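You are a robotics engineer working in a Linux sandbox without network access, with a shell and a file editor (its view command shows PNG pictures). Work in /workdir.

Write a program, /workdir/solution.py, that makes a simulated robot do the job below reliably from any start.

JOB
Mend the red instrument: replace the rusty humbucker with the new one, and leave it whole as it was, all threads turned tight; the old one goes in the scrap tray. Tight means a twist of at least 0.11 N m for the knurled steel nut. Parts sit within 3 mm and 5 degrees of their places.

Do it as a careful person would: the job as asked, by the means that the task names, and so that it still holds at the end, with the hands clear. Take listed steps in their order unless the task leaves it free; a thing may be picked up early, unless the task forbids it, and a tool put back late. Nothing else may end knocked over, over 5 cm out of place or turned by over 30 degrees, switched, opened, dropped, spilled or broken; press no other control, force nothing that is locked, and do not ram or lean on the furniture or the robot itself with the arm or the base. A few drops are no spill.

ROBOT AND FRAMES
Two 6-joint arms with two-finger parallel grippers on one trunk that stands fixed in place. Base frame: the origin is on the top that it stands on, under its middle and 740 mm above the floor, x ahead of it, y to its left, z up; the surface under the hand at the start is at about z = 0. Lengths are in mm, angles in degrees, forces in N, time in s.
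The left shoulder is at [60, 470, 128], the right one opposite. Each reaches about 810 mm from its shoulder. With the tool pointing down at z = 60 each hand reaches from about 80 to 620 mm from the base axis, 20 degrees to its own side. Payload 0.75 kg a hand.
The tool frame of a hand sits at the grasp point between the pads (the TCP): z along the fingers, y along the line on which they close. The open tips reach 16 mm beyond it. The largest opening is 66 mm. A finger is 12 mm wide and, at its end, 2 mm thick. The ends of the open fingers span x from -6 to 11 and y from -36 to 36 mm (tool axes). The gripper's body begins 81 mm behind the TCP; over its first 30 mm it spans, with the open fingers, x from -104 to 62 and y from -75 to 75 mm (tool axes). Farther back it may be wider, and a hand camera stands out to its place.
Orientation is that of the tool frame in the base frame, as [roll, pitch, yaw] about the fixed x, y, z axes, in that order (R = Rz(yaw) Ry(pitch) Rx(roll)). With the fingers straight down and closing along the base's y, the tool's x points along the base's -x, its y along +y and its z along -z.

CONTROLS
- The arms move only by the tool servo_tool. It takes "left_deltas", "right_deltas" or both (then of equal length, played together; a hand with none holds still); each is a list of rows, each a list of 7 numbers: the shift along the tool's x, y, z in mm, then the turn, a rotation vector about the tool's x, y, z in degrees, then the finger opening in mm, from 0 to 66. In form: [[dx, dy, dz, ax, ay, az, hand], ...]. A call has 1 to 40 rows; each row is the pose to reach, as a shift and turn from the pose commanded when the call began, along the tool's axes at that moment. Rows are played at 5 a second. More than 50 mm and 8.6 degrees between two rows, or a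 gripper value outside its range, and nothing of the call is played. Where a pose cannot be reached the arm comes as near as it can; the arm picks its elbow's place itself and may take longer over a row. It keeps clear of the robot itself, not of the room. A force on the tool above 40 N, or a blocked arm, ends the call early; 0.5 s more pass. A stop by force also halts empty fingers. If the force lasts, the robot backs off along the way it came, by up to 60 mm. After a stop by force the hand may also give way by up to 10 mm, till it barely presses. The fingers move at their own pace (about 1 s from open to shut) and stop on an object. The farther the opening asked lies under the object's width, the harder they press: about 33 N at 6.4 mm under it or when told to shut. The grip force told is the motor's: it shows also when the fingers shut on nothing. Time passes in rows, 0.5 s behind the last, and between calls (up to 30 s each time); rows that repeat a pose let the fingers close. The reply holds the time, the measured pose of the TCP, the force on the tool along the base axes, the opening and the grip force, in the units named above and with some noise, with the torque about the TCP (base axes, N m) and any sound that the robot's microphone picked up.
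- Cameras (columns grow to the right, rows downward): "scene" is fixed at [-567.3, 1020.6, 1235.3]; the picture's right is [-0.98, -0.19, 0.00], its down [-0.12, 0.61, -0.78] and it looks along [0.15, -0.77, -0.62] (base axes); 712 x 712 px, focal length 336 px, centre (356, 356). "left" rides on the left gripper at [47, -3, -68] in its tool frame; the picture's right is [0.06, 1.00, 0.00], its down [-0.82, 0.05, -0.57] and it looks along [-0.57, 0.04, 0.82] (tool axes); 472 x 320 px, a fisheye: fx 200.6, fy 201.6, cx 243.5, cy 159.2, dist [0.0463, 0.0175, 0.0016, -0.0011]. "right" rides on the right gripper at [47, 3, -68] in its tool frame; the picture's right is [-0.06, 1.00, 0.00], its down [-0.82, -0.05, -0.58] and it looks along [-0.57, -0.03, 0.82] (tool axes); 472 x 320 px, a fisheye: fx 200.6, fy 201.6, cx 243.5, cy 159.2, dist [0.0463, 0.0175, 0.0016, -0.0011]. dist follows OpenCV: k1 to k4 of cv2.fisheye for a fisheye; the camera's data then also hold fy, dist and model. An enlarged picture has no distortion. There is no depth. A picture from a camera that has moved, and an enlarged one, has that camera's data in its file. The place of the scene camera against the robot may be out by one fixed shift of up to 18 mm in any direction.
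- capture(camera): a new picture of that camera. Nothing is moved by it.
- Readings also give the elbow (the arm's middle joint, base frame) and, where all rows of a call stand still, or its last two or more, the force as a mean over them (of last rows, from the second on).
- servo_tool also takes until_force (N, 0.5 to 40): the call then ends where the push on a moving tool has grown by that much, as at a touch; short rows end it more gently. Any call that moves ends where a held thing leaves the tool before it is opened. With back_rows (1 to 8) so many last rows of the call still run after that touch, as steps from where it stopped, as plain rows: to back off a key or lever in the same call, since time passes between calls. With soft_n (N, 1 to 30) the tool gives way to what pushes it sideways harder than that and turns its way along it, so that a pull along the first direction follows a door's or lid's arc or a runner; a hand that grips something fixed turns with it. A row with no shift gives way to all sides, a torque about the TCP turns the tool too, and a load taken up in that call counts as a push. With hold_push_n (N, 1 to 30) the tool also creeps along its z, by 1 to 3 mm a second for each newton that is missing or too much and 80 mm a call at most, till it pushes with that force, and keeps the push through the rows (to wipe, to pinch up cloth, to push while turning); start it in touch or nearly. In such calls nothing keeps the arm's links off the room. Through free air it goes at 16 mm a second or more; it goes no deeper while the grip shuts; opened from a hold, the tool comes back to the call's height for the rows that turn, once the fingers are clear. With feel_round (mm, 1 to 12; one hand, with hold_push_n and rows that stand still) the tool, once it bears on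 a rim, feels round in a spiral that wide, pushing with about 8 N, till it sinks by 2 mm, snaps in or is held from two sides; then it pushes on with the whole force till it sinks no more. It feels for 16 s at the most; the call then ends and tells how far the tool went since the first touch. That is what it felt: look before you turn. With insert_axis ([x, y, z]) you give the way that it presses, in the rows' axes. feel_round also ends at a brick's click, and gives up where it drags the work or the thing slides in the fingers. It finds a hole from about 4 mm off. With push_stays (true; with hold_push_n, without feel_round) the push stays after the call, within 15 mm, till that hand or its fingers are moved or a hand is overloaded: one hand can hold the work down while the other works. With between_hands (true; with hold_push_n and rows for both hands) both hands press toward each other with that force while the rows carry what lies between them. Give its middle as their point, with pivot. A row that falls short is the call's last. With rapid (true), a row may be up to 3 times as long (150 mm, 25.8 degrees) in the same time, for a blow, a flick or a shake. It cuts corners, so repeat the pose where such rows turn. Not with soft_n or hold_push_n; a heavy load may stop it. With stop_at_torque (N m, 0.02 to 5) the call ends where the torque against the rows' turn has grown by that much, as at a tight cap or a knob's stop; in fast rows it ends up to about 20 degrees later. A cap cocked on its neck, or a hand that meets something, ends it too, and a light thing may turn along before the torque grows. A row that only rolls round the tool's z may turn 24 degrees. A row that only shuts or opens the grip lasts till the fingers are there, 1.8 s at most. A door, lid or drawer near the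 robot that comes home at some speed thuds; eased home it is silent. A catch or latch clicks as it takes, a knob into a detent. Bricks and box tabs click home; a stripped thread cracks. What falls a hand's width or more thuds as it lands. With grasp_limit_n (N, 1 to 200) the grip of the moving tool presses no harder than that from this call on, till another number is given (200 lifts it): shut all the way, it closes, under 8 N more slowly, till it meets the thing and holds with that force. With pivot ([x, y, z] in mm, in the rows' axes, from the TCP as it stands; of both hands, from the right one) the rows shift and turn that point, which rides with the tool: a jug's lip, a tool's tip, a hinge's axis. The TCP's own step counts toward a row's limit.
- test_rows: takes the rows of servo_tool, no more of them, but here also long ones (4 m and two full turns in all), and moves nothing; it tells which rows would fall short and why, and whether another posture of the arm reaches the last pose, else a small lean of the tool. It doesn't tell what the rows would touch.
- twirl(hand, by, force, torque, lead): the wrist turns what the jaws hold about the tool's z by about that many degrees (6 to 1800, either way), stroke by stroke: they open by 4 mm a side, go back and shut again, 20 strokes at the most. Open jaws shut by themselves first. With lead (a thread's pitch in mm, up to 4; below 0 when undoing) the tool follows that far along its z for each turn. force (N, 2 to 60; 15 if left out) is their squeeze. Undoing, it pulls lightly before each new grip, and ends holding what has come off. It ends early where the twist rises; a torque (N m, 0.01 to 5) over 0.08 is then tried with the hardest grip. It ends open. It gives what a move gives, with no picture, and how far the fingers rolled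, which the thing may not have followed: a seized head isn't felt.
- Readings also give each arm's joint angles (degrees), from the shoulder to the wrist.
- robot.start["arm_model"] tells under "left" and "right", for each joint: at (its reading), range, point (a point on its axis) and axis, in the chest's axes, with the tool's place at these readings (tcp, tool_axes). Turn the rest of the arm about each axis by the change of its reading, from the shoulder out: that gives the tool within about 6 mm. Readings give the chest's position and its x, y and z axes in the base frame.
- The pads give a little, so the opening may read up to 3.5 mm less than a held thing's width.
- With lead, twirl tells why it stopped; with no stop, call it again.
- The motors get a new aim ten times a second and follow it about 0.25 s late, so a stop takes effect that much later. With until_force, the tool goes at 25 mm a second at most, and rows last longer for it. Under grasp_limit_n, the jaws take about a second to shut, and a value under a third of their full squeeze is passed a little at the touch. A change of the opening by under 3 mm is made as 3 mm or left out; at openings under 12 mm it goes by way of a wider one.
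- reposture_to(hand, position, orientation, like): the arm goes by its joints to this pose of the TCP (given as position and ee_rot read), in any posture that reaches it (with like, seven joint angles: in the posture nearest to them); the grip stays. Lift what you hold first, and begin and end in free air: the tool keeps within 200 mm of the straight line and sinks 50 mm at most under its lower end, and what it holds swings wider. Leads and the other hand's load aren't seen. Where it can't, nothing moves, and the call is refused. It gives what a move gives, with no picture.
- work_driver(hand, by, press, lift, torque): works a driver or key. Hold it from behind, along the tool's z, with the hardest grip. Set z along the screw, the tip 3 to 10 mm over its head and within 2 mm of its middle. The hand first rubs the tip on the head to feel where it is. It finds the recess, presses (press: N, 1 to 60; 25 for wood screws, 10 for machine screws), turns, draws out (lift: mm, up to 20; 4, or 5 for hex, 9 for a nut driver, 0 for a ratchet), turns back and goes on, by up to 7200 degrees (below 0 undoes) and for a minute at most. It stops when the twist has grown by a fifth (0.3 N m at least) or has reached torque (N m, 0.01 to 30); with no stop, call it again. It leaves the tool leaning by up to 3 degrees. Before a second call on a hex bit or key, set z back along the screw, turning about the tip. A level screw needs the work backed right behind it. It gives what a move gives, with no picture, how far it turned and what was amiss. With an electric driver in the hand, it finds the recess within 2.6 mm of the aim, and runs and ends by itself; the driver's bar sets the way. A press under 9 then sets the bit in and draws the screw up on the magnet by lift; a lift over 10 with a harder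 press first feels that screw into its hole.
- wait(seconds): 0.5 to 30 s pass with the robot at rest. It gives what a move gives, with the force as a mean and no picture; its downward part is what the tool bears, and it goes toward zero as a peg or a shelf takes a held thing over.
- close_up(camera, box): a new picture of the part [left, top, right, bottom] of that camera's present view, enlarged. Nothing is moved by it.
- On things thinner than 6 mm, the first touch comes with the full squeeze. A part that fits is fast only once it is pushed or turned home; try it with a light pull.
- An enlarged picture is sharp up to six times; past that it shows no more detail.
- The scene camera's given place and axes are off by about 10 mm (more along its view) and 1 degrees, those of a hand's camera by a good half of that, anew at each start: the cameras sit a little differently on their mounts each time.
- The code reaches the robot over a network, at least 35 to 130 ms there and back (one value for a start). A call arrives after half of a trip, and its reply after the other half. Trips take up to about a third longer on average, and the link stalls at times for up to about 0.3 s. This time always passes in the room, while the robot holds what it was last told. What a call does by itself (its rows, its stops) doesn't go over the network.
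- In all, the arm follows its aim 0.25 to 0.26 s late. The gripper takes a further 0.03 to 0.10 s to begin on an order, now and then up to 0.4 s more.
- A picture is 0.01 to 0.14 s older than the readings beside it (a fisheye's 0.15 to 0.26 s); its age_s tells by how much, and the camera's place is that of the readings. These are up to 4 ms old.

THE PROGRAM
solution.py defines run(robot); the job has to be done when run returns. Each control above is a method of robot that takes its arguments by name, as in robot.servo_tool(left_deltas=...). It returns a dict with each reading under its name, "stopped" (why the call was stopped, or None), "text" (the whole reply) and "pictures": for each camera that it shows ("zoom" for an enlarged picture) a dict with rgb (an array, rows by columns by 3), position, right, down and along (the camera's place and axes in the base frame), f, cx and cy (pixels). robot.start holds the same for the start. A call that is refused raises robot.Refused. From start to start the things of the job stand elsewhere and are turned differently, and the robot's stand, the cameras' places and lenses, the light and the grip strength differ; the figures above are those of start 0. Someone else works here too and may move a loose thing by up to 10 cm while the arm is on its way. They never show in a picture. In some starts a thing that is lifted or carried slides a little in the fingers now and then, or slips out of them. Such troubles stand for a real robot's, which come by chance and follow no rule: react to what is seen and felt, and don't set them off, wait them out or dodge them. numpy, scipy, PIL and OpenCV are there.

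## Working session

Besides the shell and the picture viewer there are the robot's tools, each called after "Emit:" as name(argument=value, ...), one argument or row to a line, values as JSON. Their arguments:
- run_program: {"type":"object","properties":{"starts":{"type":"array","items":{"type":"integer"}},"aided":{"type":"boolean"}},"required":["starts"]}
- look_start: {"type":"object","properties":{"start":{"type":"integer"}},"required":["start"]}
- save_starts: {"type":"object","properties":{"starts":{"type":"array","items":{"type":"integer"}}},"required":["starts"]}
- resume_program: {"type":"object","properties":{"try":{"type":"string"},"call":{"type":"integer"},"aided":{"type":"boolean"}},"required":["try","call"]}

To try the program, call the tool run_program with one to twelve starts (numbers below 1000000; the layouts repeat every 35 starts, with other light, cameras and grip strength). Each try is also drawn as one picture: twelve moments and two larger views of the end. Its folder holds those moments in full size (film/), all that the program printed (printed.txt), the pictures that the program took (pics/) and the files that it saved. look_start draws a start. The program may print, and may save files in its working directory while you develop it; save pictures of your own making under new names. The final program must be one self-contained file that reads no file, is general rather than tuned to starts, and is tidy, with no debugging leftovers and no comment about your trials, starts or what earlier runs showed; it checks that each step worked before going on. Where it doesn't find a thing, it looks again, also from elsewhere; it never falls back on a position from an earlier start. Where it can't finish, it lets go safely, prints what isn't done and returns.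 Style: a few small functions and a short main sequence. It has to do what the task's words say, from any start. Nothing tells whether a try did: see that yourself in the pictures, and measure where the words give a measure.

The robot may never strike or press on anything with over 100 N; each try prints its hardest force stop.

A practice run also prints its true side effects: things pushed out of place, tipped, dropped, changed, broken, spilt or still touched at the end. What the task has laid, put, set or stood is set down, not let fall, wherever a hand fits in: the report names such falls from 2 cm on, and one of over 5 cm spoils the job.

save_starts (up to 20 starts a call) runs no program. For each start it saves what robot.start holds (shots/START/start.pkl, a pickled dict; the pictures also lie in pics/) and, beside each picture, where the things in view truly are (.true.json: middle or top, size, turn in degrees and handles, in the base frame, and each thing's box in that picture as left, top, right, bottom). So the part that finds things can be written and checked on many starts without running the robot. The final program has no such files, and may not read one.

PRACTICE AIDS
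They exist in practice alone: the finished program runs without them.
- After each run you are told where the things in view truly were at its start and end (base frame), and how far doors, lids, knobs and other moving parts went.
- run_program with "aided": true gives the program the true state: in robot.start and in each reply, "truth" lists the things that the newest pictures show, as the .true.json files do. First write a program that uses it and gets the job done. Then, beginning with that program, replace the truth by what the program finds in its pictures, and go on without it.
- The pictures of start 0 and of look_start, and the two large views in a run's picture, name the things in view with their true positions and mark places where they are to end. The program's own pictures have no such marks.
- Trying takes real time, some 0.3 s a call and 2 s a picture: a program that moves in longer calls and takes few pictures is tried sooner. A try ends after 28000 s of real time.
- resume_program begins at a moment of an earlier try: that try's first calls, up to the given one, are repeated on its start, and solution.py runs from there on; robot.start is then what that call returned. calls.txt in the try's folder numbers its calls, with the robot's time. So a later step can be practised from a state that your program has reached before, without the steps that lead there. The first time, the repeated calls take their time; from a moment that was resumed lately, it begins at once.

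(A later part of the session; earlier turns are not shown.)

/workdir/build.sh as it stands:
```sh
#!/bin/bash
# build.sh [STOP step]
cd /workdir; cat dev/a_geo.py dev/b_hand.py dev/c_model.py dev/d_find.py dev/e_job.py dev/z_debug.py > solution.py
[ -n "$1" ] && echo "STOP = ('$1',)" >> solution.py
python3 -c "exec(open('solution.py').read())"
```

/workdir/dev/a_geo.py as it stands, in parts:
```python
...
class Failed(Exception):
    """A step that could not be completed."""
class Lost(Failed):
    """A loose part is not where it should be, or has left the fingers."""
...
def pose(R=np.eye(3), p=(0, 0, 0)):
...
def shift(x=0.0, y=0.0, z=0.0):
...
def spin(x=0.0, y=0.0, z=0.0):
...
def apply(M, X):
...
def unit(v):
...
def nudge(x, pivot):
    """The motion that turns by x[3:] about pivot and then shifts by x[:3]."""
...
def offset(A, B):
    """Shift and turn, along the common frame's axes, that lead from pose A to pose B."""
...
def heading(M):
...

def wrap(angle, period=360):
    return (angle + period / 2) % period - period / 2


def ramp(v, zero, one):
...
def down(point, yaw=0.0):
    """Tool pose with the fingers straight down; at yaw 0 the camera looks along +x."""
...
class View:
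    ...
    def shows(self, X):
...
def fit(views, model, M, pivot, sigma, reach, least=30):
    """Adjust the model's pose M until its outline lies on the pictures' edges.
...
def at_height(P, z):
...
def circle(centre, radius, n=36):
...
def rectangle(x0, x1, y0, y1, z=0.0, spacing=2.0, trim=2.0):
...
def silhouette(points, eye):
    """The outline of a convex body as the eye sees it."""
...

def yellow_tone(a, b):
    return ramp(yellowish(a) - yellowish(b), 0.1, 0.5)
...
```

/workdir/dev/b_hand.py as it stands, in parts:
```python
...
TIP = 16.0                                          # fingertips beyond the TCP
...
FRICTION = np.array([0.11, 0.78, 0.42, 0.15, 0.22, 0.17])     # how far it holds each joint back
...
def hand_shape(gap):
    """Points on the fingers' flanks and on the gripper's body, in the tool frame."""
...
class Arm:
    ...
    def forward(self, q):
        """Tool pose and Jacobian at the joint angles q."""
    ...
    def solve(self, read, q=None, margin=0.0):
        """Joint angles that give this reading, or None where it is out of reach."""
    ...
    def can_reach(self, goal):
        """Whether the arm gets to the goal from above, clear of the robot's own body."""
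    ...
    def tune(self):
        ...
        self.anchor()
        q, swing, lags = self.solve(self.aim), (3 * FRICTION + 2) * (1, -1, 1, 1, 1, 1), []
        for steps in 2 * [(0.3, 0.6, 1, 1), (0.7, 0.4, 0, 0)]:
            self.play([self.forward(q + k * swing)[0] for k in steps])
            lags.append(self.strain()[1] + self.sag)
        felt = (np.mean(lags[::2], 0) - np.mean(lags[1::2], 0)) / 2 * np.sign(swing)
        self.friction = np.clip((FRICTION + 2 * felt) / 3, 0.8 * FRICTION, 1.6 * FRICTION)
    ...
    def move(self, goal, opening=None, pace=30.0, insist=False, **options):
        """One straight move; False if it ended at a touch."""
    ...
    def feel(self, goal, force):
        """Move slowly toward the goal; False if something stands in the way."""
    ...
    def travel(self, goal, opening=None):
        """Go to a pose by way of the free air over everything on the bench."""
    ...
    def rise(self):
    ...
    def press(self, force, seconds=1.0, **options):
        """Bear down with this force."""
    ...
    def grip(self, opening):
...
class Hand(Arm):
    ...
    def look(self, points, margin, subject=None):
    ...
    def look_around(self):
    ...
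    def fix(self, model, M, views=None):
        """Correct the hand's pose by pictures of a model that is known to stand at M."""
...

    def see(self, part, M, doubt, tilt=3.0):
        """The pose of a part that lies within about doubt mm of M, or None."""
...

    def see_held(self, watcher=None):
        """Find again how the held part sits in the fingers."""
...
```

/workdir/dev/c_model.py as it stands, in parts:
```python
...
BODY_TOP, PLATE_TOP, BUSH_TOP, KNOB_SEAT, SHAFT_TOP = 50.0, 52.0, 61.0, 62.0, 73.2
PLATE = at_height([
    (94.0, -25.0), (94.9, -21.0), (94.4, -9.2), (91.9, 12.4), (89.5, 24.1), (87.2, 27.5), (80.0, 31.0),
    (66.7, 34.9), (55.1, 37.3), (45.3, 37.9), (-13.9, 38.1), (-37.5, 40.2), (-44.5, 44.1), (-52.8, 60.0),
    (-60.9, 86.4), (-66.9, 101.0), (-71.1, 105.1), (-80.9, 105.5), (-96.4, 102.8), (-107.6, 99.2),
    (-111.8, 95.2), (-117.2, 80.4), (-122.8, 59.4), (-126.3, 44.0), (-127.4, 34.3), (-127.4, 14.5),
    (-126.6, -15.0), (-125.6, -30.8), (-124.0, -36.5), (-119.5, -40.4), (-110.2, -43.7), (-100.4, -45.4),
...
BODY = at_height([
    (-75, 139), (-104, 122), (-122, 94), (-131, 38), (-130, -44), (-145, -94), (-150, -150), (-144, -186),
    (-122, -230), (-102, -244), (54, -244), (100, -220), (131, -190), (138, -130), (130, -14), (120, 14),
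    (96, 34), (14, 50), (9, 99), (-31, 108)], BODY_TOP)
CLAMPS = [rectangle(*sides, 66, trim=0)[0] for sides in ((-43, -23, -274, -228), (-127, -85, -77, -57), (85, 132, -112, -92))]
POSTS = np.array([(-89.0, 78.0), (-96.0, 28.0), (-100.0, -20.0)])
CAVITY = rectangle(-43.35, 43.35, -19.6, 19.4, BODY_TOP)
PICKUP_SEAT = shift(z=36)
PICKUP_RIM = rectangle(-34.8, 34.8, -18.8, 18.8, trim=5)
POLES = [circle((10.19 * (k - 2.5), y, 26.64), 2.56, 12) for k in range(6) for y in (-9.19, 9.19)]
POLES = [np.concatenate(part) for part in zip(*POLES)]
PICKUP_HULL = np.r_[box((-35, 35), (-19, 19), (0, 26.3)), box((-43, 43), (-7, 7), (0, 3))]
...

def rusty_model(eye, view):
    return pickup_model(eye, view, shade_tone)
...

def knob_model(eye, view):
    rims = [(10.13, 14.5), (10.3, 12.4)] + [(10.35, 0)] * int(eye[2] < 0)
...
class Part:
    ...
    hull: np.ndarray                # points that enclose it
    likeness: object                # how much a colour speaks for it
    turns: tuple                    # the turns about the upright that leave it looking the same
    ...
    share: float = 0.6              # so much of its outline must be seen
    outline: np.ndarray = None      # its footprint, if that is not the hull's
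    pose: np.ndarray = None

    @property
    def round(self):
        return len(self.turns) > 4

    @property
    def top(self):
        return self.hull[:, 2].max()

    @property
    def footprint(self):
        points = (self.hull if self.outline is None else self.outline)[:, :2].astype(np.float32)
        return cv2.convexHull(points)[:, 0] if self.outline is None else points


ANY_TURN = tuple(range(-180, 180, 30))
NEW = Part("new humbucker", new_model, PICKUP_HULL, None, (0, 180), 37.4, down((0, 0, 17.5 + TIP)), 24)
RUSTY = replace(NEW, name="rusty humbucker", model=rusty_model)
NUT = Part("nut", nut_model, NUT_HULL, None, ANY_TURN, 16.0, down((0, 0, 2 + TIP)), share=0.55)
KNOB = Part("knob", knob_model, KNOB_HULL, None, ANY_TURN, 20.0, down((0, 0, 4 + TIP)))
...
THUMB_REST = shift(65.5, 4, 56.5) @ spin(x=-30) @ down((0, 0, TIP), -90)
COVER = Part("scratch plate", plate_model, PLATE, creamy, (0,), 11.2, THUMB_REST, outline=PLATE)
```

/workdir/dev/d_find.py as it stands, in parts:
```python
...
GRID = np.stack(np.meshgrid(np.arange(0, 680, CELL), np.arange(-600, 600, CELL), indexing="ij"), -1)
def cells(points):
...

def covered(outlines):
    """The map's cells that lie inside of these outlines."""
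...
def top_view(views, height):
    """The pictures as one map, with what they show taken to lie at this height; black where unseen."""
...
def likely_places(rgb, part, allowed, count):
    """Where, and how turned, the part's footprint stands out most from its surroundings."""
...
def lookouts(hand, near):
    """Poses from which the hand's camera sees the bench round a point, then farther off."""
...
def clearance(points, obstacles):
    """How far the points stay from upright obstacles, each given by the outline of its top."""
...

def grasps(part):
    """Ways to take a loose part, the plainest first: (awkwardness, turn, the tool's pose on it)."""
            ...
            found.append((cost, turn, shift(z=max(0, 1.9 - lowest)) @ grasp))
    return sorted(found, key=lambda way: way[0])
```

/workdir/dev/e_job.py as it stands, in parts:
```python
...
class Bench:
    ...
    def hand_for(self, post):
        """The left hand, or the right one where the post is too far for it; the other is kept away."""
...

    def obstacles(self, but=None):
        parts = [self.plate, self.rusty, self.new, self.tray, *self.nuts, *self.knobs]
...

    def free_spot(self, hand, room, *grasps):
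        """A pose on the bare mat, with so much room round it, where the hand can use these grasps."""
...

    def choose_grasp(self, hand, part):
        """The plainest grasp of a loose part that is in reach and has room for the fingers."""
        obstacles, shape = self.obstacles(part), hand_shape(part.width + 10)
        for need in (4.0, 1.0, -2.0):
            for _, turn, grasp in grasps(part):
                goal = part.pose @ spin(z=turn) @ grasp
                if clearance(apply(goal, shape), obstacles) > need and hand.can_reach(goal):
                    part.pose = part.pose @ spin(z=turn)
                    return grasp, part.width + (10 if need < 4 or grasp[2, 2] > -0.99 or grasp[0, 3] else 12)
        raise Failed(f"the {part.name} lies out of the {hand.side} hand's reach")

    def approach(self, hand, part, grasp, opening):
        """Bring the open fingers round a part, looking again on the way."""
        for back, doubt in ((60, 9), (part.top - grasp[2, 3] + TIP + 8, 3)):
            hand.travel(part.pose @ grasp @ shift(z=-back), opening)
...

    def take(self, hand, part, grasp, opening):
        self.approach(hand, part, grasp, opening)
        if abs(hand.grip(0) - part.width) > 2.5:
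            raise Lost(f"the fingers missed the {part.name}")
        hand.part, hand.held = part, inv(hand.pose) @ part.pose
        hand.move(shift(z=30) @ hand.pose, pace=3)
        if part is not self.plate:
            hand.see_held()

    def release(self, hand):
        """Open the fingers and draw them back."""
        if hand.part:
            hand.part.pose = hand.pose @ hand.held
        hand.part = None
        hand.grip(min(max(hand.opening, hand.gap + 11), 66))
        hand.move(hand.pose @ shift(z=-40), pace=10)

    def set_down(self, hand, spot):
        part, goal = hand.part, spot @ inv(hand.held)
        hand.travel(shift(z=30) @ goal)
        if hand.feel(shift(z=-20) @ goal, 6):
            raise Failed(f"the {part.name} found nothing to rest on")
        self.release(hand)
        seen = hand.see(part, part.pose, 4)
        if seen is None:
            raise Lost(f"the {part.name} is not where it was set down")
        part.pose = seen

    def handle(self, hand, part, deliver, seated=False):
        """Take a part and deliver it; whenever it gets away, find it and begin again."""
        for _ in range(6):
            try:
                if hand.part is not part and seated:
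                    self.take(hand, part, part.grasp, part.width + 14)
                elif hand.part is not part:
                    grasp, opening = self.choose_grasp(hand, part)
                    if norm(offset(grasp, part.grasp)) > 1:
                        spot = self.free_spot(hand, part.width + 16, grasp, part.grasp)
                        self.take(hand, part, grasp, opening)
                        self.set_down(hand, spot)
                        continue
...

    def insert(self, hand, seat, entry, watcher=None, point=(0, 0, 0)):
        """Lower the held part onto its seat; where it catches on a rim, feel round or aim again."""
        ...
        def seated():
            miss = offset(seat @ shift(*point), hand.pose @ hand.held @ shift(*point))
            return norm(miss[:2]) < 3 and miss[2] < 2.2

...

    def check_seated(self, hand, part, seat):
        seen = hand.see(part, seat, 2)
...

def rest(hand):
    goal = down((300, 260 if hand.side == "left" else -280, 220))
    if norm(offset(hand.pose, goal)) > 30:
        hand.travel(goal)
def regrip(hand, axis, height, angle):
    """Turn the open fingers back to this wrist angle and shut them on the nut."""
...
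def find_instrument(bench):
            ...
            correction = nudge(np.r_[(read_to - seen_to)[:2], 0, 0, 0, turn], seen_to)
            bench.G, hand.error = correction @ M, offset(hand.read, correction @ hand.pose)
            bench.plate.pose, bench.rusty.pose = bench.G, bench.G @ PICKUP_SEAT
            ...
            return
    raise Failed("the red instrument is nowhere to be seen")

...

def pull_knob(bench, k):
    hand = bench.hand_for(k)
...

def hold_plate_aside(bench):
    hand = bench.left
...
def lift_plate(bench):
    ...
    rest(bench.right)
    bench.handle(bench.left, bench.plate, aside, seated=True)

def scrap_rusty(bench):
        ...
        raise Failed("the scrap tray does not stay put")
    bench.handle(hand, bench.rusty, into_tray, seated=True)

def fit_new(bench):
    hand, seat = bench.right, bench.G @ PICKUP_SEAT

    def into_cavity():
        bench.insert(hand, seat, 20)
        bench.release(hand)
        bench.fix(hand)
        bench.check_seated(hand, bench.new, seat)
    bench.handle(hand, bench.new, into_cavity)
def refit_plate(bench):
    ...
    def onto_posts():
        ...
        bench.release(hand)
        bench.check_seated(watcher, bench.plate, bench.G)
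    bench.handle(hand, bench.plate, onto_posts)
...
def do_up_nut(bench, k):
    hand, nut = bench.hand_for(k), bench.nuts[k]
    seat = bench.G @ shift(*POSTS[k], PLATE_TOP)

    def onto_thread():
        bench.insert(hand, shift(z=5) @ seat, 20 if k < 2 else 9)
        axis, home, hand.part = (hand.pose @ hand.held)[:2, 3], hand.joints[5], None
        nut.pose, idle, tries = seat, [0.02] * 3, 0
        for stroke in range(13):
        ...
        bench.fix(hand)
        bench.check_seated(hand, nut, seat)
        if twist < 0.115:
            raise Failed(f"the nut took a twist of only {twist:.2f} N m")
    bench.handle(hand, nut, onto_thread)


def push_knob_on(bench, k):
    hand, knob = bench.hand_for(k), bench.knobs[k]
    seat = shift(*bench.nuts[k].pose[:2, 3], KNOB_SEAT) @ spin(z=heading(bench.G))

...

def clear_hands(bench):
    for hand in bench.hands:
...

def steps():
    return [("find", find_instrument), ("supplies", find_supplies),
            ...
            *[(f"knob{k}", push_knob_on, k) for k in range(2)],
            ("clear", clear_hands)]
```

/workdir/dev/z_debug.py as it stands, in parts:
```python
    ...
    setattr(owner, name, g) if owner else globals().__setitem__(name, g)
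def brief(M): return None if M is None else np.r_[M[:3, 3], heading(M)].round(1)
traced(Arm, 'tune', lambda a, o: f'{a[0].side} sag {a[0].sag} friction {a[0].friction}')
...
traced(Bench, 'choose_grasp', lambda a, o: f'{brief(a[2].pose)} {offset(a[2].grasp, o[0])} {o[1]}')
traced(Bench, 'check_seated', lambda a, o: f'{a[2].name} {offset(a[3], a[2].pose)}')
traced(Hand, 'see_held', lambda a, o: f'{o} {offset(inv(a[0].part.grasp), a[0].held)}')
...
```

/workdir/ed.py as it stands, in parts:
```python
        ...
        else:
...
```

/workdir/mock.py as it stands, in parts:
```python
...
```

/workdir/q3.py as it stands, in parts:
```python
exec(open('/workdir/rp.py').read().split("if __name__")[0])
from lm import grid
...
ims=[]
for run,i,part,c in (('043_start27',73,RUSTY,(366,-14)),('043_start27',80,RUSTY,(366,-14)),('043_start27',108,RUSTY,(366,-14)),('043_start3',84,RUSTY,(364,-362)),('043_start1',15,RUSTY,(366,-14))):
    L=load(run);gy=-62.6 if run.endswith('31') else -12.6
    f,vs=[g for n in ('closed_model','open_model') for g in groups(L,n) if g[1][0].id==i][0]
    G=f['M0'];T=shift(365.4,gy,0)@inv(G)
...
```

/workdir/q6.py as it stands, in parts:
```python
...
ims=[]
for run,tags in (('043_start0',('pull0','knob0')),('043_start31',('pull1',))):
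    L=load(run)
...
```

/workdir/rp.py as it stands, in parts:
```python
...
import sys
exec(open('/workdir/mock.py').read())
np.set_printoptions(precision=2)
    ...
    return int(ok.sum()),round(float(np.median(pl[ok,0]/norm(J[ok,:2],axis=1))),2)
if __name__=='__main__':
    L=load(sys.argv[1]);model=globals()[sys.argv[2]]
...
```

View /workdir/m.png

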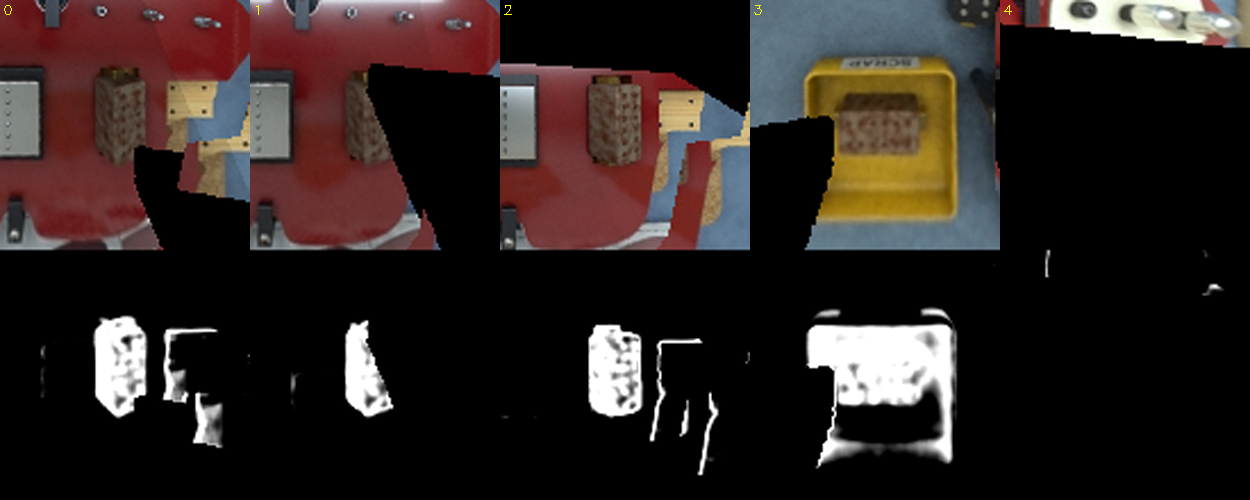

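```bash
cd /workdir && cp -r dev dev_043b && python3 - <<'E'
from ed import sub
sub('a_geo',('def yellow_tone','''def brownish(c):
    r, g, b = np.moveaxis(cv2.blur(c, (3, 3)) + 1, -1, 0)
    return ramp(abs(r / g - 1.6), 0.5, 0.35) * ramp(abs(g / b - 1.45), 0.4, 0.3) * ramp(g, 130, 105)


def yellow_tone'''),
('def wrap(','''def swing(a, b):
    """The least turn that takes direction a to direction b, as a rotation vector."""
    axis = np.cross(a, b)
    return unit(axis) * np.degrees(np.arctan2(norm(axis), np.dot(a, b)))


def wrap('''))
sub('b_hand',
('q, swing, lags = self.solve(self.aim), (3 * FRICTION + 2)','q, sway, lags = self.solve(self.aim), (3 * FRICTION + 2)'),
('self.forward(q + k * swing)','self.forward(q + k * sway)'),('np.sign(swing)','np.sign(sway)'),
(('    def see(self','    def see_held'),'''    def match(self, part, guesses, doubt, tilt):
        """Fit a part to one picture from each of these poses: a list of (share of outline matched, pose)."""
        hull = apply(guesses[0], part.hull)
        distance = norm(hull.mean(0) - (self.pose @ self.eye)[:3, 3])
        view = self.look(hull, 8 + 400 * doubt / distance, part)
        sigma = (doubt, doubt, doubt, tilt, tilt, tilt if part.round else max(tilt, 1 + doubt))
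        reach = 12 + 3 * doubt * view.lens["f"] / distance
        return [fit([view], part.model, M, apply(M, part.middle), sigma, reach)[::-1] for M in guesses]

    def see(self, part, M, doubt, tilt=3.0):
        """The pose of a part that lies within about doubt mm of M, or None."""
        [(share, seen)] = self.match(part, [M], doubt, tilt)
        return seen if share > part.share else None

'''))
sub('c_model',
('''    outline: np.ndarray = None      # its footprint, if that is not the hull's
    pose: np.ndarray = None
''','''    slack: float = 4.5              # so far above its seat it may seem to be when it is in
    seat: np.ndarray = None         # its place on the instrument
    pose: np.ndarray = None
'''),
('''    @property
    def footprint(self):
        points = (self.hull if self.outline is None else self.outline)[:, :2].astype(np.float32)
        return cv2.convexHull(points)[:, 0] if self.outline is None else points
''','''    @property
    def middle(self):
        return (self.hull.min(0) + self.hull.max(0)) / 2

    @property
    def footprint(self):
        points = self.hull[:, :2].astype(np.float32)
        return cv2.convexHull(points)[:, 0] if np.ptp(self.hull[:, 2]) else points

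    def outline(self):
        """The outline of its top, as it lies."""
        points = apply(self.pose, self.hull)
        return at_height(cv2.convexHull(points[:, :2].astype(np.float32))[:, 0], points[:, 2].max())
'''),
('model=rusty_model)','model=rusty_model, likeness=brownish)'),
('share=0.55)','share=0.5, slack=2.2)'),
('THUMB_REST, outline=PLATE)','THUMB_REST)'),
('how much a colour speaks for it','how much a colour speaks for it; None if no colour does'),
('''CLAMPS = [rectangle(*sides, 66, trim=0)[0] for sides in ((-43, -23, -274, -228), (-127, -85, -77, -57), (85, 132, -112, -92))]
POSTS = np.array([(-89.0, 78.0), (-96.0, 28.0), (-100.0, -20.0)])
''','''POSTS = np.array([(-89.0, 78.0), (-96.0, 28.0), (-100.0, -20.0)])
FITTINGS = [circle((*post, SHAFT_TOP), 5, 8)[0] for post in POSTS] + [
    rectangle(*sides, 66, trim=0)[0] for sides in (
        (-43, -23, -274, -228), (-127, -85, -77, -57), (85, 132, -112, -92),     # clamps
        (-40, 40, -178, -138), (-44, 44, -120, -74))]                            # bridge and its pickup
'''))
sub('d_find',(('def grasps(part)','    return sorted(found'),'''def postures(part, M, floor):
    """The ways that a part may have come to rest near M: upright, aslant, on its side, upside down."""
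    directions = circle(0, 1, 8)[0]
    tilts = [(0, 0, 0), *25 * directions, *90 * directions, (180, 0, 0)]
    for tilt in tilts if part.pose is not None and part.width else tilts[:1]:
        lying = spin(z=heading(M)) @ spin(*tilt)
        across = apply(M, part.middle)[:2] - apply(lying, part.middle)[:2]
        yield shift(*across, floor - apply(lying, part.hull)[:, 2].min()) @ lying


def lean_of(M):
    """The turn that would point the tool straight down."""
    return swing(M[:3, 2], (0, 0, -1))


def grasps(part, floor):
    """Ways to take a part as it lies, the plainest first: (awkwardness, its pose as turned, the tool's pose)."""
    found, shape, pinch = [], hand_shape(part.width + 12), np.array([0, 0, TIP - 3])
    slides = np.unique(np.linspace(-part.slide, part.slide, 5))
    rolls = (0, 11, -11, 22, -22) if part.slide else (0,)
    for turn, slide, pitch, roll in product(part.turns, slides, range(-180, 180, 15), rolls):
        lying = part.pose @ spin(z=turn)
        goal = lying @ shift(x=slide) @ part.grasp @ nudge(np.r_[0, 0, 0, roll, 0, 0], pinch)
        goal = goal @ nudge(np.r_[0, 0, 0, 0, pitch, 0], pinch)
        lean, lift = norm(lean_of(goal)), floor + 1.5 - apply(goal, shape)[:, 2].min()
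        if lean < 52 and lift < 7:
            cost = abs(slide) / 12 + abs(pitch) / 12 + abs(roll) / 4 + lean / 40 + abs(wrap(heading(goal))) / 200
            found.append((cost, lying, shift(z=max(0, lift)) @ goal))
'''))
sub('e_job',
(('    def obstacles(self','    def free_spot'),'''    def lying(self, but=None):
        """The parts that are known to lie somewhere."""
        parts = [self.plate, self.rusty, self.new, self.tray, *self.nuts, *self.knobs]
        return [part for part in parts if part.pose is not None and part not in (but, self.left.part, self.right.part)]

    def obstacles(self, but=None):
        return [part.outline() for part in self.lying(but)] + [apply(self.G, top) for top in (BODY, *FITTINGS)]

    def floor(self):
        """A map of the height at which things come to rest."""
        return covered([apply(self.G, BODY)]) * BODY_TOP

    def search(self, hand, part):
        """Find a part from above, beginning where it was seen last."""
        last = [] if part.pose is None else [part.pose]
        near = apply(part.pose, part.middle)[:2] if last else np.array([260, -260])
        others = [other for other in self.lying(part) if other not in (self.plate, self.tray)]
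        floor, best = self.floor(), (part.share, None)
        allowed = ramp(norm(GRID - near, axis=-1), 400, 100) if last else floor == 0
        allowed = allowed * ~covered([other.outline() for other in others])
        for lookout in lookouts(hand, near):
            hand.travel(lookout, None if hand.part else 66)
            views = hand.look_around()
            self.fix(hand, views)
            for M in last + [*likely_places(top_view(views, floor + 0.8 * np.ptp(part.hull[:, 2])), part, allowed, 8)]:
                guesses = [*postures(part, M, at(floor, apply(M, part.middle)))]
                for k, (share, seen) in enumerate(hand.match(part, guesses, 8, 10 if last else 3)):
                    twin = any(other.model is part.model and norm(offset(other.pose, seen)[:3]) < 9 for other in others)
                    if share - 0.05 * (k > 0) > best[0] and not twin:
                        best = share - 0.05 * (k > 0), seen
                if best[0] > 0.78:
                    break
            if best[0] > 0.7:
                break
        if best[1] is None:
            raise Failed(f"the {part.name} is nowhere to be seen")
        part.pose = best[1]

'''),
(('    def choose_grasp','    def approach'),'''    def choose_grasp(self, hand, part):
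        """The plainest grasp of a loose part that is in reach and has room for the fingers."""
        points = apply(part.pose, part.hull)
        ways = grasps(part, max(points[:, 2].min(), at(self.floor(), points.mean(0))))
        obstacles = self.obstacles(part)
        for need in (4.0, 1.0, -2.0):
            for _, lying, goal in ways:
                for opening in (part.width + 12, part.width + 9):
                    if clearance(apply(goal, hand_shape(opening)), obstacles) > need and hand.can_reach(goal):
                        part.pose = lying
                        return inv(lying) @ goal, opening
        raise Failed(f"the {part.name} lies out of the {hand.side} hand's reach")

'''),
(('    def take(self','    def release'),'''    def take(self, hand, part, grasp, opening):
        self.approach(hand, part, grasp, opening)
        if abs(hand.grip(0) - part.width) > 2.5:
            raise Lost(f"the fingers missed the {part.name}")
        held = inv(hand.pose) @ part.pose
        if part is not self.plate:                  # the fingers centre it and turn its flanks to their faces
            middle = apply(held, part.middle)
            held = nudge(np.r_[0, -middle[1], 0, swing(held[:3, 1], (0, 1, 0))], middle) @ held
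        hand.part, hand.held = part, held
        hand.move(shift(z=30) @ hand.pose, pace=3)
        if part is not self.plate:
            hand.see_held()

    def unscrew(self, hand, nut):
        """Turn a nut off its post, stroke by stroke, and lift it clear."""
        for height in (100, 72):
            hand.travel(nut.seat @ shift(z=height - 54) @ nut.grasp, 28)
            if not self.fix(hand):
                raise Failed("the instrument is not where it was")
        hand.reach(nut.seat @ shift(z=2) @ nut.grasp, (1, 2))
        home = hand.joints[5]
        for stroke in range(12):
            hand.part = None
            regrip(hand, nut.seat[:2, 3], PLATE_TOP + 2 + min(0.9 * stroke, 4.6), -165)
            hand.roll(165, rise=0.9)
            hand.part, hand.held = nut, inv(nut.grasp)
            if stroke > 5 and hand.feel(shift(z=9) @ hand.pose, 12):
                hand.feel(shift(z=22) @ hand.pose, 12)
                hand.roll(home)
                return hand.see_held()
        hand.part = None
        raise Failed("the nut does not come off its thread")

    def pick_up(self, hand, part):
        """Take a part by its plain grasp; where it lies badly for that, first move it to a free spot."""
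        if part is self.plate:
            return self.take(hand, part, part.grasp, part.width + 14)
        if part in self.nuts and norm(offset(part.seat, part.pose)[:3] * (1, 1, 0.3)) < 3.5:
            return self.unscrew(hand, part)
        for _ in range(4):
            grasp, opening = self.choose_grasp(hand, part)
            if norm(offset(grasp, part.grasp) * (1, 1, 0.4, 1, 1, 1)) < 1.5:
                return self.take(hand, part, grasp, opening)
            lean = lean_of(grasp)
            aslant = spin(*unit(lean) * max(0, norm(lean) - 40))
            spot = self.free_spot(hand, part.width + 16, aslant @ grasp, part.grasp)
            self.take(hand, part, grasp, opening)
            self.set_down(hand, spot @ aslant)
        raise Failed(f"the {part.name} cannot be taken squarely")

'''),
(('    def handle(self','    def insert'),'''    def handle(self, hand, part, deliver):
        """Take a part and deliver it; whenever it gets away, find it and begin again."""
        for _ in range(8):
            try:
                if hand.part is not part:
                    self.pick_up(hand, part)
                return deliver()
            except (Lost, Blocked) as trouble:
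                print("Trying again:", trouble)
                if hand.part:
                    hand.rise()
                else:
                    self.release(hand)
                    self.search(hand, part)
        raise Failed(f"the {part.name} got away again and again")

'''),
('miss[2] < 2.2','miss[2] < hand.part.slack'),
(('    def check_seated','\n\ndef rest'),'''    def check_seated(self, hand, part):
        for doubt in (2, 4):
            seen = hand.see(part, part.seat, doubt)
            miss = np.inf if seen is None else abs(offset(part.seat, seen)[:3]) / (3, 3, part.slack)
            if np.max(miss) < 1:
                part.pose = seen
                return
            hand.move(shift(z=25) @ hand.pose)
            self.fix(hand)
        raise Lost(f"the {part.name} does not sit in its place")

    def lay_out(self, G):
        """Note where the instrument stands, with each of its parts in place."""
        self.G = G
        seats = [np.eye(4), PICKUP_SEAT, *[shift(*post, PLATE_TOP) for post in POSTS],
                 *[shift(*post, KNOB_SEAT) for post in POSTS[:2]]]
        for part, seat in zip([self.plate, self.rusty, *self.nuts, *self.knobs], seats):
            part.pose = part.seat = G @ seat
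        self.new.seat = self.rusty.seat
'''),
(('            bench.G, hand.error = correction','    raise Failed("the red instrument'),'''            hand.error = offset(hand.read, correction @ hand.pose)
            return bench.lay_out(correction @ M)
'''),
(('def pull_knob','def hold_plate_aside'),'''def take_off(bench, parts, post):
    """Take a knob or a nut off its post and set it on the mat."""
    hand, part = bench.hand_for(post), parts[post]
    spot = bench.free_spot(hand, 38, part.grasp)
    bench.handle(hand, part, lambda: bench.set_down(hand, spot))


'''),
('aside, seated=True)','aside)'),('into_tray, seated=True)','into_tray)'),
('hand, seat = bench.right, bench.G @ PICKUP_SEAT','hand = bench.right'),
('bench.insert(hand, seat, 20)','bench.insert(hand, bench.new.seat, 20)'),
('check_seated(hand, bench.new, seat)','check_seated(hand, bench.new)'),
('check_seated(watcher, bench.plate, bench.G)','check_seated(watcher, bench.plate)'),
('''    seat = bench.G @ shift(*POSTS[k], PLATE_TOP)
''',''),
('shift(z=5) @ seat, 20','shift(z=5) @ nut.seat, 20'),
('nut.pose, idle, tries = seat,','nut.pose, idle, tries = nut.seat,'),
('''        bench.check_seated(hand, nut, seat)
        if twist < 0.115:
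            raise Failed(f"the nut took a twist of only {twist:.2f} N m")
''','''        if twist < 0.115:
            raise Lost(f"the nut took a twist of only {twist:.2f} N m")
        bench.check_seated(hand, nut)
'''),
(('    seat = shift(*bench.nuts[k]','def clear_hands'),'''    knob.seat = shift(*bench.nuts[k].pose[:2, 3], KNOB_SEAT) @ spin(z=heading(bench.G))

    def onto_shaft():
        bench.insert(hand, shift(z=0.5) @ knob.seat, 15)
        bench.release(hand)
        bench.fix(hand)
        bench.check_seated(hand, knob)
        top = shift(*knob.pose[:2, 3], KNOB_SEAT + knob.top) @ down((2.5, 0, TIP), heading(bench.G))
        for force in (23, 28, 30):
            hand.move(shift(z=12) @ top, 6)
            hand.reach(shift(z=4) @ top, (1, 2))
            hand.feel(shift(z=-3) @ top, 6)
            snapped = "heard" in hand.press(force, 2)["text"]
            hand.move(shift(z=25) @ top, pace=10)
            if snapped:
                hand.grip(30)
                bench.fix(hand)
                return bench.check_seated(hand, knob)
        raise Failed("the knob does not snap home")
    bench.handle(hand, knob, onto_shaft)


'''),
(('def steps():','            ("clear"'),'''def pull_knob(bench, post):
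    take_off(bench, bench.knobs, post)


def undo_nut(bench, post):
    take_off(bench, bench.nuts, post)


def steps():
    return [("find", find_instrument), ("supplies", find_supplies),
            *[(f"pull{k}", pull_knob, k) for k in range(2)],
            *[(f"undo{k}", undo_nut, k) for k in range(3)],
            ("lift", lift_plate), ("scrap", scrap_rusty), ("new", fit_new), ("refit", refit_plate),
            *[(f"nut{k}", do_up_nut, k) for k in range(3)],
            *[(f"knob{k}", push_knob_on, k) for k in range(2)],
'''))
sub('d_find',('def covered(','''def at(chart, point):
    """What a map holds at a point."""
    return chart[tuple(np.clip(cells(point)[::-1], 0, np.array(chart.shape) - 1))]


def covered('''))
sub('z_debug',("lambda a, o: f'{a[2].name} {offset(a[3], a[2].pose)}'","lambda a, o: f'{a[2].name} {offset(a[2].seat, a[2].pose)}'"),
("def brief(M): return None if M is None else np.r_[M[:3, 3], heading(M)].round(1)","def brief(M): return None if M is None else np.r_[M[:3, 3], heading(M), norm(swing(M[:3, 2], (0, 0, 1)))].round(1)"))
E
./build.sh && cat > q7.py <<'E'
"""posture fits on logged close-ups near tilted things"""
import time
exec(open('/workdir/rp.py').read().split("if __name__")[0])
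for run,part,name,c,fl in (('043_start27',RUSTY,'rusty_model',(366,-14,56),50),('043_start31',KNOB,'knob_model',(269,-32,79),50)):
    L=load(run);G=[f['M0'] for l in L if l['tag']=='pull0' for f in l['fits'] if f['name']=='closed_model'][0]
    gy=-62.6 if run.endswith('31') else -12.6
    c=apply(G@inv(shift(365.4,gy,0)),c);part=replace(part,pose=np.eye(4))
    for f,vs in groups(L,name):
        v=vs[0]
        if v.id<(43 if part.round else 70):continue
        hit=v.shows(c+np.array([(0,0,0),(10,10,0),(-10,-10,0)])).all()
        M=shift(*(c[:2]+(6,-5))) if hit else f['M0']
        t=time.time();dist=norm(c-v.camera[:3,3])
        gs=[*postures(part,M,fl if hit else 50*(M[2,3]>30))]
        R=[fit([v],part.model,g,apply(g,part.middle),(8,8,8,10,10,10),12+24*v.lens['f']/dist) for g in gs]
        k=np.argmax([r[1]-.05*(i>0) for i,r in enumerate(R)]);S=R[k][0]
        if hit or R[k][1]>.6:print(run,v.id,hit,k,round(R[0][1],2),round(R[k][1],2),(apply(S,part.middle)-c).round(1),swing((0,0,1),S[:3,2]).round(),round(time.time()-t,1))
E
python3 q7.py
```

```text
043_start27 71 True 0 0.95 0.95 [-0.7  0.5 -7. ] [ 0.  1. -0.] 0.7
043_start27 72 True 0 0.95 0.95 [-1.1 -0.3 17.6] [-0.  1.  0.] 0.8
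043_start27 75 False 17 0.37 0.88 [-12.7 -92.1  13.2] [-139. -112.    0.] 0.7
043_start27 78 True 5 0.37 0.8 [ 9.3 -0.   0.5] [-26.  -0.   0.] 0.6
043_start27 82 False 13 0.3 0.74 [-11.8 -85.5  15.6] [-91.  -1.   0.] 0.9
043_start27 85 True 0 0.91 0.91 [-2.4 -0.2  2.9] [-24.   1.   0.] 0.7
043_start27 89 False 17 0.35 1.0 [ -6.9 -91.   15.2] [164. -72.   0.] 0.6
043_start27 90 True 5 0.27 0.76 [ 9.5  0.7 -0.2] [-27.   0.   0.] 0.6
043_start27 93 False 17 0.15 0.61 [-54.2 -91.8  13.9] [ 64. 165.  -0.] 0.3
043_start27 96 False 17 0.35 0.89 [-11.1 -92.   14.6] [-176.   32.    0.] 0.8
043_start27 103 False 17 0.27 0.91 [-11.1 -99.6  15.3] [-174.  -43.    0.] 0.6
043_start27 106 False 13 0.0 0.7 [-169.6   17.5  -42.8] [ -5. -90.   0.] 0.2
043_start27 110 False 17 0.41 0.99 [ -3.2 -99.1  12.4] [-56. 170.   0.] 0.4
043_start27 111 True 0 0.71 0.71 [8.7 0.7 0.3] [-26.  -1.   0.] 0.4
043_start31 44 False 15 0.38 0.72 [  50.7 -113.5  -15.2] [  -4. -120.    0.] 0.6
043_start31 45 True 4 0.76 0.96 [ 0.7 -0.7 -2.5] [-22.  -3.   0.] 0.4
043_start31 46 False 1 0.38 0.66 [  53.9 -132.9   -3.1] [32.  0. -0.] 0.7
043_start31 47 False 8 0.51 0.69 [  58.  -258.9  -17.1] [29.  1. -0.] 0.5
043_start31 52 False 15 0.5 0.77 [  59.6 -253.9  -16.2] [ 12. -95.   0.] 0.3
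043_start31 54 False 11 0.59 0.88 [  64.8 -180.5  -20.3] [ 0. 67. -0.] 0.4
043_start31 57 True 17 0.63 0.79 [  0.6  -4.6 -11. ] [155.  34.  -0.] 0.4
043_start31 58 True 5 0.66 0.74 [  2.8  -1.5 -23. ] [-33.   4.   0.] 0.4
043_start31 60 True 6 0.68 0.75 [ 0.8 -1.6 -5. ] [-20. -14.   0.] 0.4
043_start31 65 False 6 0.45 0.61 [  67.6 -106.1   -5.4] [-22. -29.   0.] 0.6
043_start31 68 False 15 0.57 0.67 [  59.4 -252.6  -17.2] [ 15. -95.   0.] 0.3
043_start31 72 False 15 0.41 0.65 [  53.8 -104.2  -18.5] [  -2. -115.    0.] 0.6
043_start31 74 False 15 0.36 0.79 [  54.5 -125.   -19.8] [  -2. -114.    0.] 0.6
043_start31 75 False 15 0.38 0.76 [  58.4 -247.8  -14.5] [ 21. -96.   0.] 0.3
043_start31 78 False 0 0.62 0.62 [  60.3 -105.2  -17.9] [-14. -14.   0.] 0.4
```

```bash
cd /workdir && rm -f m.png && python3 sh.py 043_start31 44 45 47 52 54 57 58 60 74 75 -c 5 -H 250 -n
```

```text
(no output)
```

View /workdir/m.png

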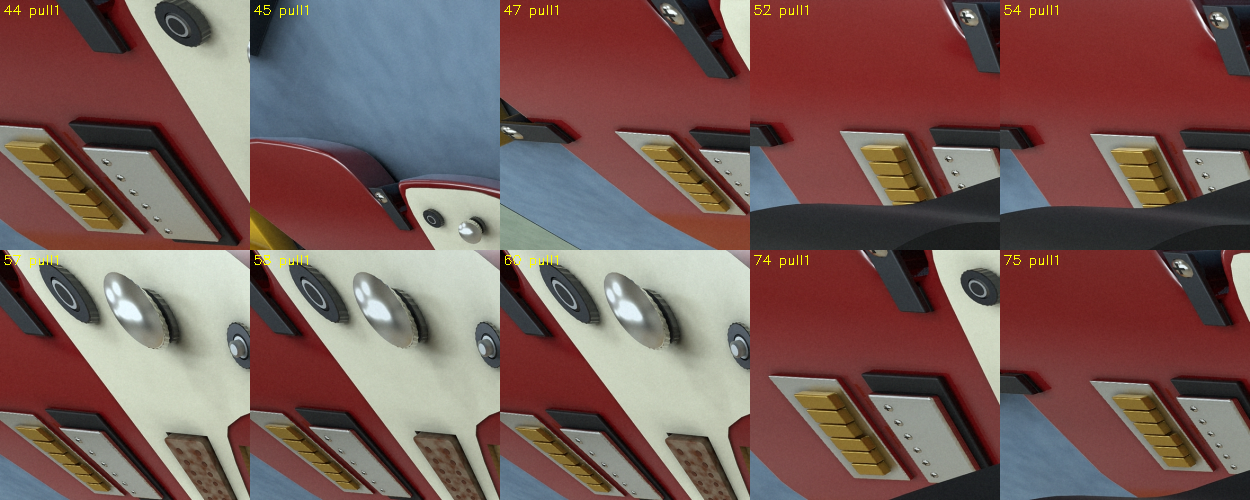

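```bash
cd /workdir && python3 - <<'E'
from ed import sub
sub('a_geo',(('    profile = sum(cv2.remap','    m = int(3 / step)'),'''    strips = [cv2.remap(rgb, line + k * side, None, cv2.INTER_LINEAR, borderMode=cv2.BORDER_REPLICATE)
              for k in (-1, 0, 1)]
    profile = sum(strips) / 3
    slope = norm(gaussian_filter1d(profile, 0.8 / step, axis=1, order=1), axis=2) / step
    skew = norm(gaussian_filter1d(strips[2] - strips[0], 0.8 / step, axis=1), axis=2) / 2
'''),
('''* tone(profile[:, :-2 * m], profile[:, 2 * m:])
''','''* tone(profile[:, :-2 * m], profile[:, 2 * m:])
    weight *= ramp(skew[:, m:-m] / (b + 1e-6), 0.7, 0.4)
'''))
sub('c_model',('''        return [(*silhouette(PICKUP_HULL[:8], eye), dark_tone)]
''','''        return []
'''))
E
python3 q7.py; python3 q4.py nut_model,knob_model,new_model,rusty_model,closed_model,open_model,plate_model,tray_model,fingers_model 043_start{0,1,3,8,27,31} | tail -30
```

```text
043_start27 71 True 0 0.94 0.94 [-0.7  0.5 -7. ] [ 0.  1. -0.] 0.4
043_start27 72 True 0 0.95 0.95 [-1.1 -0.3 17.6] [-0.  1.  0.] 0.4
043_start27 78 True 6 0.16 0.59 [19.3 -0.   0.8] [-26.  -0.   0.] 0.3
043_start27 85 True 8 0.14 0.27 [-11.5  -6.5  18.6] [ 23. -24.   0.] 0.4
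043_start27 90 True 6 0.25 0.72 [ 9.3  0.4 -0. ] [-27.   0.   0.] 0.4
043_start27 111 True 0 0.65 0.65 [8.6 0.5 0.5] [-26.  -1.   0.] 0.2
043_start31 45 True 5 0.77 0.87 [ 2.6 -2.6 -4.4] [-31. -18.   0.] 0.4
043_start31 54 False 15 0.49 0.72 [  59.2 -181.   -18.3] [   1. -114.    0.] 0.4
043_start31 57 True 0 0.54 0.54 [  0.6  -6.5 -15.7] [-9. -7.  0.] 0.4
043_start31 58 True 6 0.5 0.91 [-0.4  1.2  0.1] [-22.  -7.   0.] 0.4
043_start31 60 True 5 0.49 0.6 [  2.9  -1.7 -23.8] [-34.   5.   0.] 0.4
043_start31 67 False 15 0.5 0.67 [  55.6 -130.6  -22.3] [  -1. -114.    0.] 0.7
043_start31 74 False 15 0.6 0.67 [  55.5 -129.   -21.7] [  -2. -114.    0.] 0.7
043_start31 75 False 15 0.4 0.7 [  58.3 -247.6  -14.4] [ 21. -96.   0.] 0.4
  043_start3 175 nut0 [ 0.67  0.47 -1.14  3.51  3.28 -6.83  1.51 -0.  ]
nut_model 117 s/fit 0.06 old [0.66 0.84] new [0.63 0.76] false [0.28 0.3  0.31 0.34 0.42 0.54] rms [0.2  0.03 0.26 0.21 0.38 0.  ]
  043_start31 60 pull1 [ 0.55  0.28 -1.09 -2.56 -1.24  1.6  -1.95  0.  ]
knob_model 100 s/fit 0.06 old [0.84 0.93] new [0.74 0.83] false [0.41 0.43 0.46 0.46 0.47 0.5 ] rms [0.08 0.03 0.16 0.26 0.22 0.  ]
new_model 91 s/fit 0.06 old [0.87 0.95] new [0.86 0.95] false [0.21 0.23 0.23 0.25 0.29 0.31] rms [0. 0. 0. 0. 0. 0.]
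rusty_model 45 s/fit 0.1 old [0.91 0.94] new [0.9  0.94] false [0.27 0.27 0.28 0.29 0.32 0.4 ] rms [0.   0.   0.   0.01 0.   0.  ]
  043_start0 192 knob0 [ 0.26  0.98 -0.13  6.06 -1.44  2.24 -0.23  0.14]
  043_start1 68 lift [ 0.6   0.77 -2.61 -1.09 -0.04 10.52 -3.85  2.94]
closed_model 188 s/fit 0.09 old [0.82 0.95] new [0.82 0.94] false [0.98] rms [0.   0.01 0.01 0.   0.   0.  ]
  043_start1 74 scrap [ 0.69  0.69  0.24 -4.12  0.76  1.42  0.48  0.02]
  043_start1 92 new [ 0.86  0.88  0.06  1.59 -1.81 -0.75 -0.01 -0.03]
open_model 45 s/fit 0.14 old [0.72 0.87] new [0.68 0.82] false [] rms [0.01 0.01 0.01 0.01 0.02 0.  ]
plate_model 59 s/fit 0.08 old [0.92 0.96] new [0.9  0.95] false [] rms [0.   0.01 0.01 0.   0.   0.  ]
tray_model 23 s/fit 0.14 old [0.74 1.  ] new [0.74 1.  ] false [0.17 0.18 0.18 0.27 0.46 0.47] rms [0. 0. 0. 0. 0. 0.]
fingers_model 12 s/fit 0.31 old [0.9  0.98] new [0.87 0.96] false [] rms [0. 0. 0. 0. 0. 0.]
```

```bash
cd /workdir && python3 - <<'E'
from ed import sub
sub('a_geo',(('    strips = [cv2.remap','    m = int(3 / step)'),'''    profile = sum(cv2.remap(rgb, line + k * side, None, cv2.INTER_LINEAR, borderMode=cv2.BORDER_REPLICATE)
                  for k in (-1, 0, 1)) / 3
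    slope = norm(gaussian_filter1d(profile, 0.8 / step, axis=1, order=1), axis=2) / step
'''),
('''    weight *= ramp(skew[:, m:-m] / (b + 1e-6), 0.7, 0.4)
''',''))
sub('b_hand',('''        return [fit([view], part.model, M, apply(M, part.middle), sigma, reach)[::-1] for M in guesses]
''','''        return [part.fit(view, M, sigma, reach) for M in guesses]
'''),
('[(share, seen)] = self.match','[(seen, share)] = self.match'),
('a list of (share of outline matched, pose)','a list of (pose, share of outline matched)'))
sub('c_model',('''    def outline(self):''','''    def fit(self, view, M, sigma, reach):
        """Its pose near M in a view, and the share matched; a row of poles may have been matched one off."""
        best = fit([view], self.model, M, apply(M, self.middle), sigma, reach)
        for x in (POLE_PITCH, -POLE_PITCH) if self.slide else ():
            while 0.4 < best[1] < 0.9:
                M = best[0] @ shift(x=x)
                other = fit([view], self.model, M, apply(M, self.middle), (1, 1, 2, 2, 2, 1), 12)
                if other[1] < best[1] + 0.03:
                    break
                best = other
        return best

    def outline(self):'''),
('POLES = [circle((10.19 *','POLE_PITCH = 10.19\nPOLES = [circle((POLE_PITCH *'),
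('''    pose: np.ndarray = None
''','''    pose: np.ndarray = None
    leads: tuple = ()               # where earlier searches took it to be
'''))
sub('e_job',(('        allowed = allowed * ~covered','    def free_spot'),'''        allowed = allowed * ~covered([*(other.outline() for other in others), *(apply(self.G, top) for top in FITTINGS)])

        def merit(seen, share):
            if any(other.model is part.model and norm(offset(other.pose, seen)[:3]) < 9 for other in others):
                return 0
            return share - 0.05 * (seen[2, 2] < 0.97) - 0.1 * sum(norm(lead - seen[:3, 3]) < 9 for lead in part.leads)

        for lookout in lookouts(hand, near):
            hand.travel(lookout, None if hand.part else 66)
            views = hand.look_around()
            self.fix(hand, views)
            for M in last + [*likely_places(top_view(views, floor + 0.8 * np.ptp(part.hull[:, 2])), part, allowed, 8)]:
                found = hand.match(part, [*postures(part, M, at(floor, apply(M, part.middle)))], 8, 10 if last else 3)
                best = max(best, *((merit(seen, share), seen) for seen, share in found), key=lambda way: way[0])
                if best[0] > 0.8:
                    break
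            if best[0] > 0.74:
                break
        if best[1] is None:
            raise Failed(f"the {part.name} is nowhere to be seen")
        part.pose, part.leads = best[1], (*part.leads, best[1][:3, 3])

'''))
E
sed -i 's/R=\[fit(\[v\],part.model,g,apply(g,part.middle),/R=[part.fit(v,g,/' q7.py; python3 q7.py | head -7; ./build.sh
```

```text
043_start27 71 True 0 0.95 0.95 [-0.7  0.5 -7. ] [ 0.  1. -0.] 0.4
043_start27 72 True 0 0.95 0.95 [-1.1 -0.3 17.6] [-0.  1.  0.] 0.5
043_start27 78 True 5 0.37 0.92 [-0.8 -0.1  0.4] [-26.  -0.   0.] 0.4
043_start27 85 True 0 0.91 0.91 [-2.4 -0.2  2.9] [-24.   1.   0.] 0.4
043_start27 90 True 5 0.27 0.93 [-0.6  0.7 -0.5] [-27.   0.   0.] 0.4
043_start27 111 True 0 0.87 0.87 [-1.5  0.5  0.3] [-26.  -1.   0.] 0.3
043_start31 44 False 15 0.38 0.72 [  50.7 -113.5  -15.2] [  -4. -120.    0.] 0.7
```

```bash
cd /workdir && python3 - <<'E'
exec(open('/workdir/mock.py').read())
import time
for part,P,fl in ((KNOB,shift(250,100,0),0),(KNOB,shift(250,100,10.3)@spin(z=40)@spin(x=90),0),(NUT,shift(250,100,8.56)@spin(z=40)@spin(x=90),0),(NUT,shift(250,100,0),0),(KNOB,shift(250,100,17.7)@spin(x=180),0),(RUSTY,shift(366,-20,44)@spin(x=-27),50),(RUSTY,shift(366,-20,36),50),(KNOB,shift(250,100,70)@spin(x=-23),66)):
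    p=replace(part,pose=P);t=time.time();w=grasps(p,fl)
    print(part.name,len(w),round(time.time()-t,2))
    for c,l,g in w[:2]:print('   ',round(c,2),offset(part.grasp,inv(l)@g),lean_of(g),round(heading(g)),apply(g,(0,0,TIP)))
E
```

```text
knob 84 0.03
    0.0 [0. 0. 0. 0. 0. 0.] [0. 0. 0.] 0 [250. 100.   4.]
    0.15 [ 0.  0.  0.  0.  0. -0.] [0. 0. 0.] -30 [250. 100.   4.]
knob 34 0.02
    5.12 [ -9.2   0.   -3.8  -0.  -45.    0. ] [-34.5 -28.9  -0. ] -50 [253.1  96.3   8.2]
    5.52 [ 9.2  0.  -3.8  0.  45.   0. ] [-34.5 -28.9  -0. ] -230 [253.1  96.3   8.2]
nut 34 0.02
    5.12 [ -9.2   0.   -3.8  -0.  -45.    0. ] [-34.5 -28.9  -0. ] -50 [251.9  97.8   6.4]
    5.52 [ 9.8  0.  -3.8  0.  45.   0. ] [-34.5 -28.9  -0. ] -230 [251.9  97.8   7. ]
nut 84 0.02
    0.0 [0. 0. 0. 0. 0. 0.] [0. 0. 0.] 0 [250. 100.   2.]
    0.15 [ 0.  0.  0.  0.  0. -0.] [0. 0. 0.] -30 [250. 100.   2.]
knob 84 0.02
    12.37 [  -9.2    0.   -22.2    0.  -135.    -0. ] [  0. -45.   0.] 0 [247.9 100.    8.6]
    12.37 [  9.2   0.  -22.2   0.  135.   -0. ] [ 0. 45.  0.] 0 [252.1 100.    8.6]
rusty humbucker 170 0.1
    0.67 [ 0.  -1.8  3.6 -0.   0.  -0. ] [27.  0.  0.] 0 [366.  -12.1  63.6]
    1.57 [ 0.   1.8  3.6  0.   0.  -0. ] [27. -0.  0.] -180 [366.  -12.1  63.6]
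rusty humbucker 170 0.1
    0.0 [0. 0. 0. 0. 0. 0.] [0. 0. 0.] 0 [366.  -20.   53.5]
    0.9 [0. 0. 0. 0. 0. 0.] [-0. -0. -0.] -180 [366.  -20.   53.5]
knob 75 0.02
    0.57 [ 0.  -0.3  0.8 -0.   0.   0. ] [23.  0.  0.] 0 [250.  101.6  74.5]
    0.74 [-0.1 -0.1  0.3  0.  -0.   0. ] [23.  0.  0.] 32 [250.  101.6  74. ]
```

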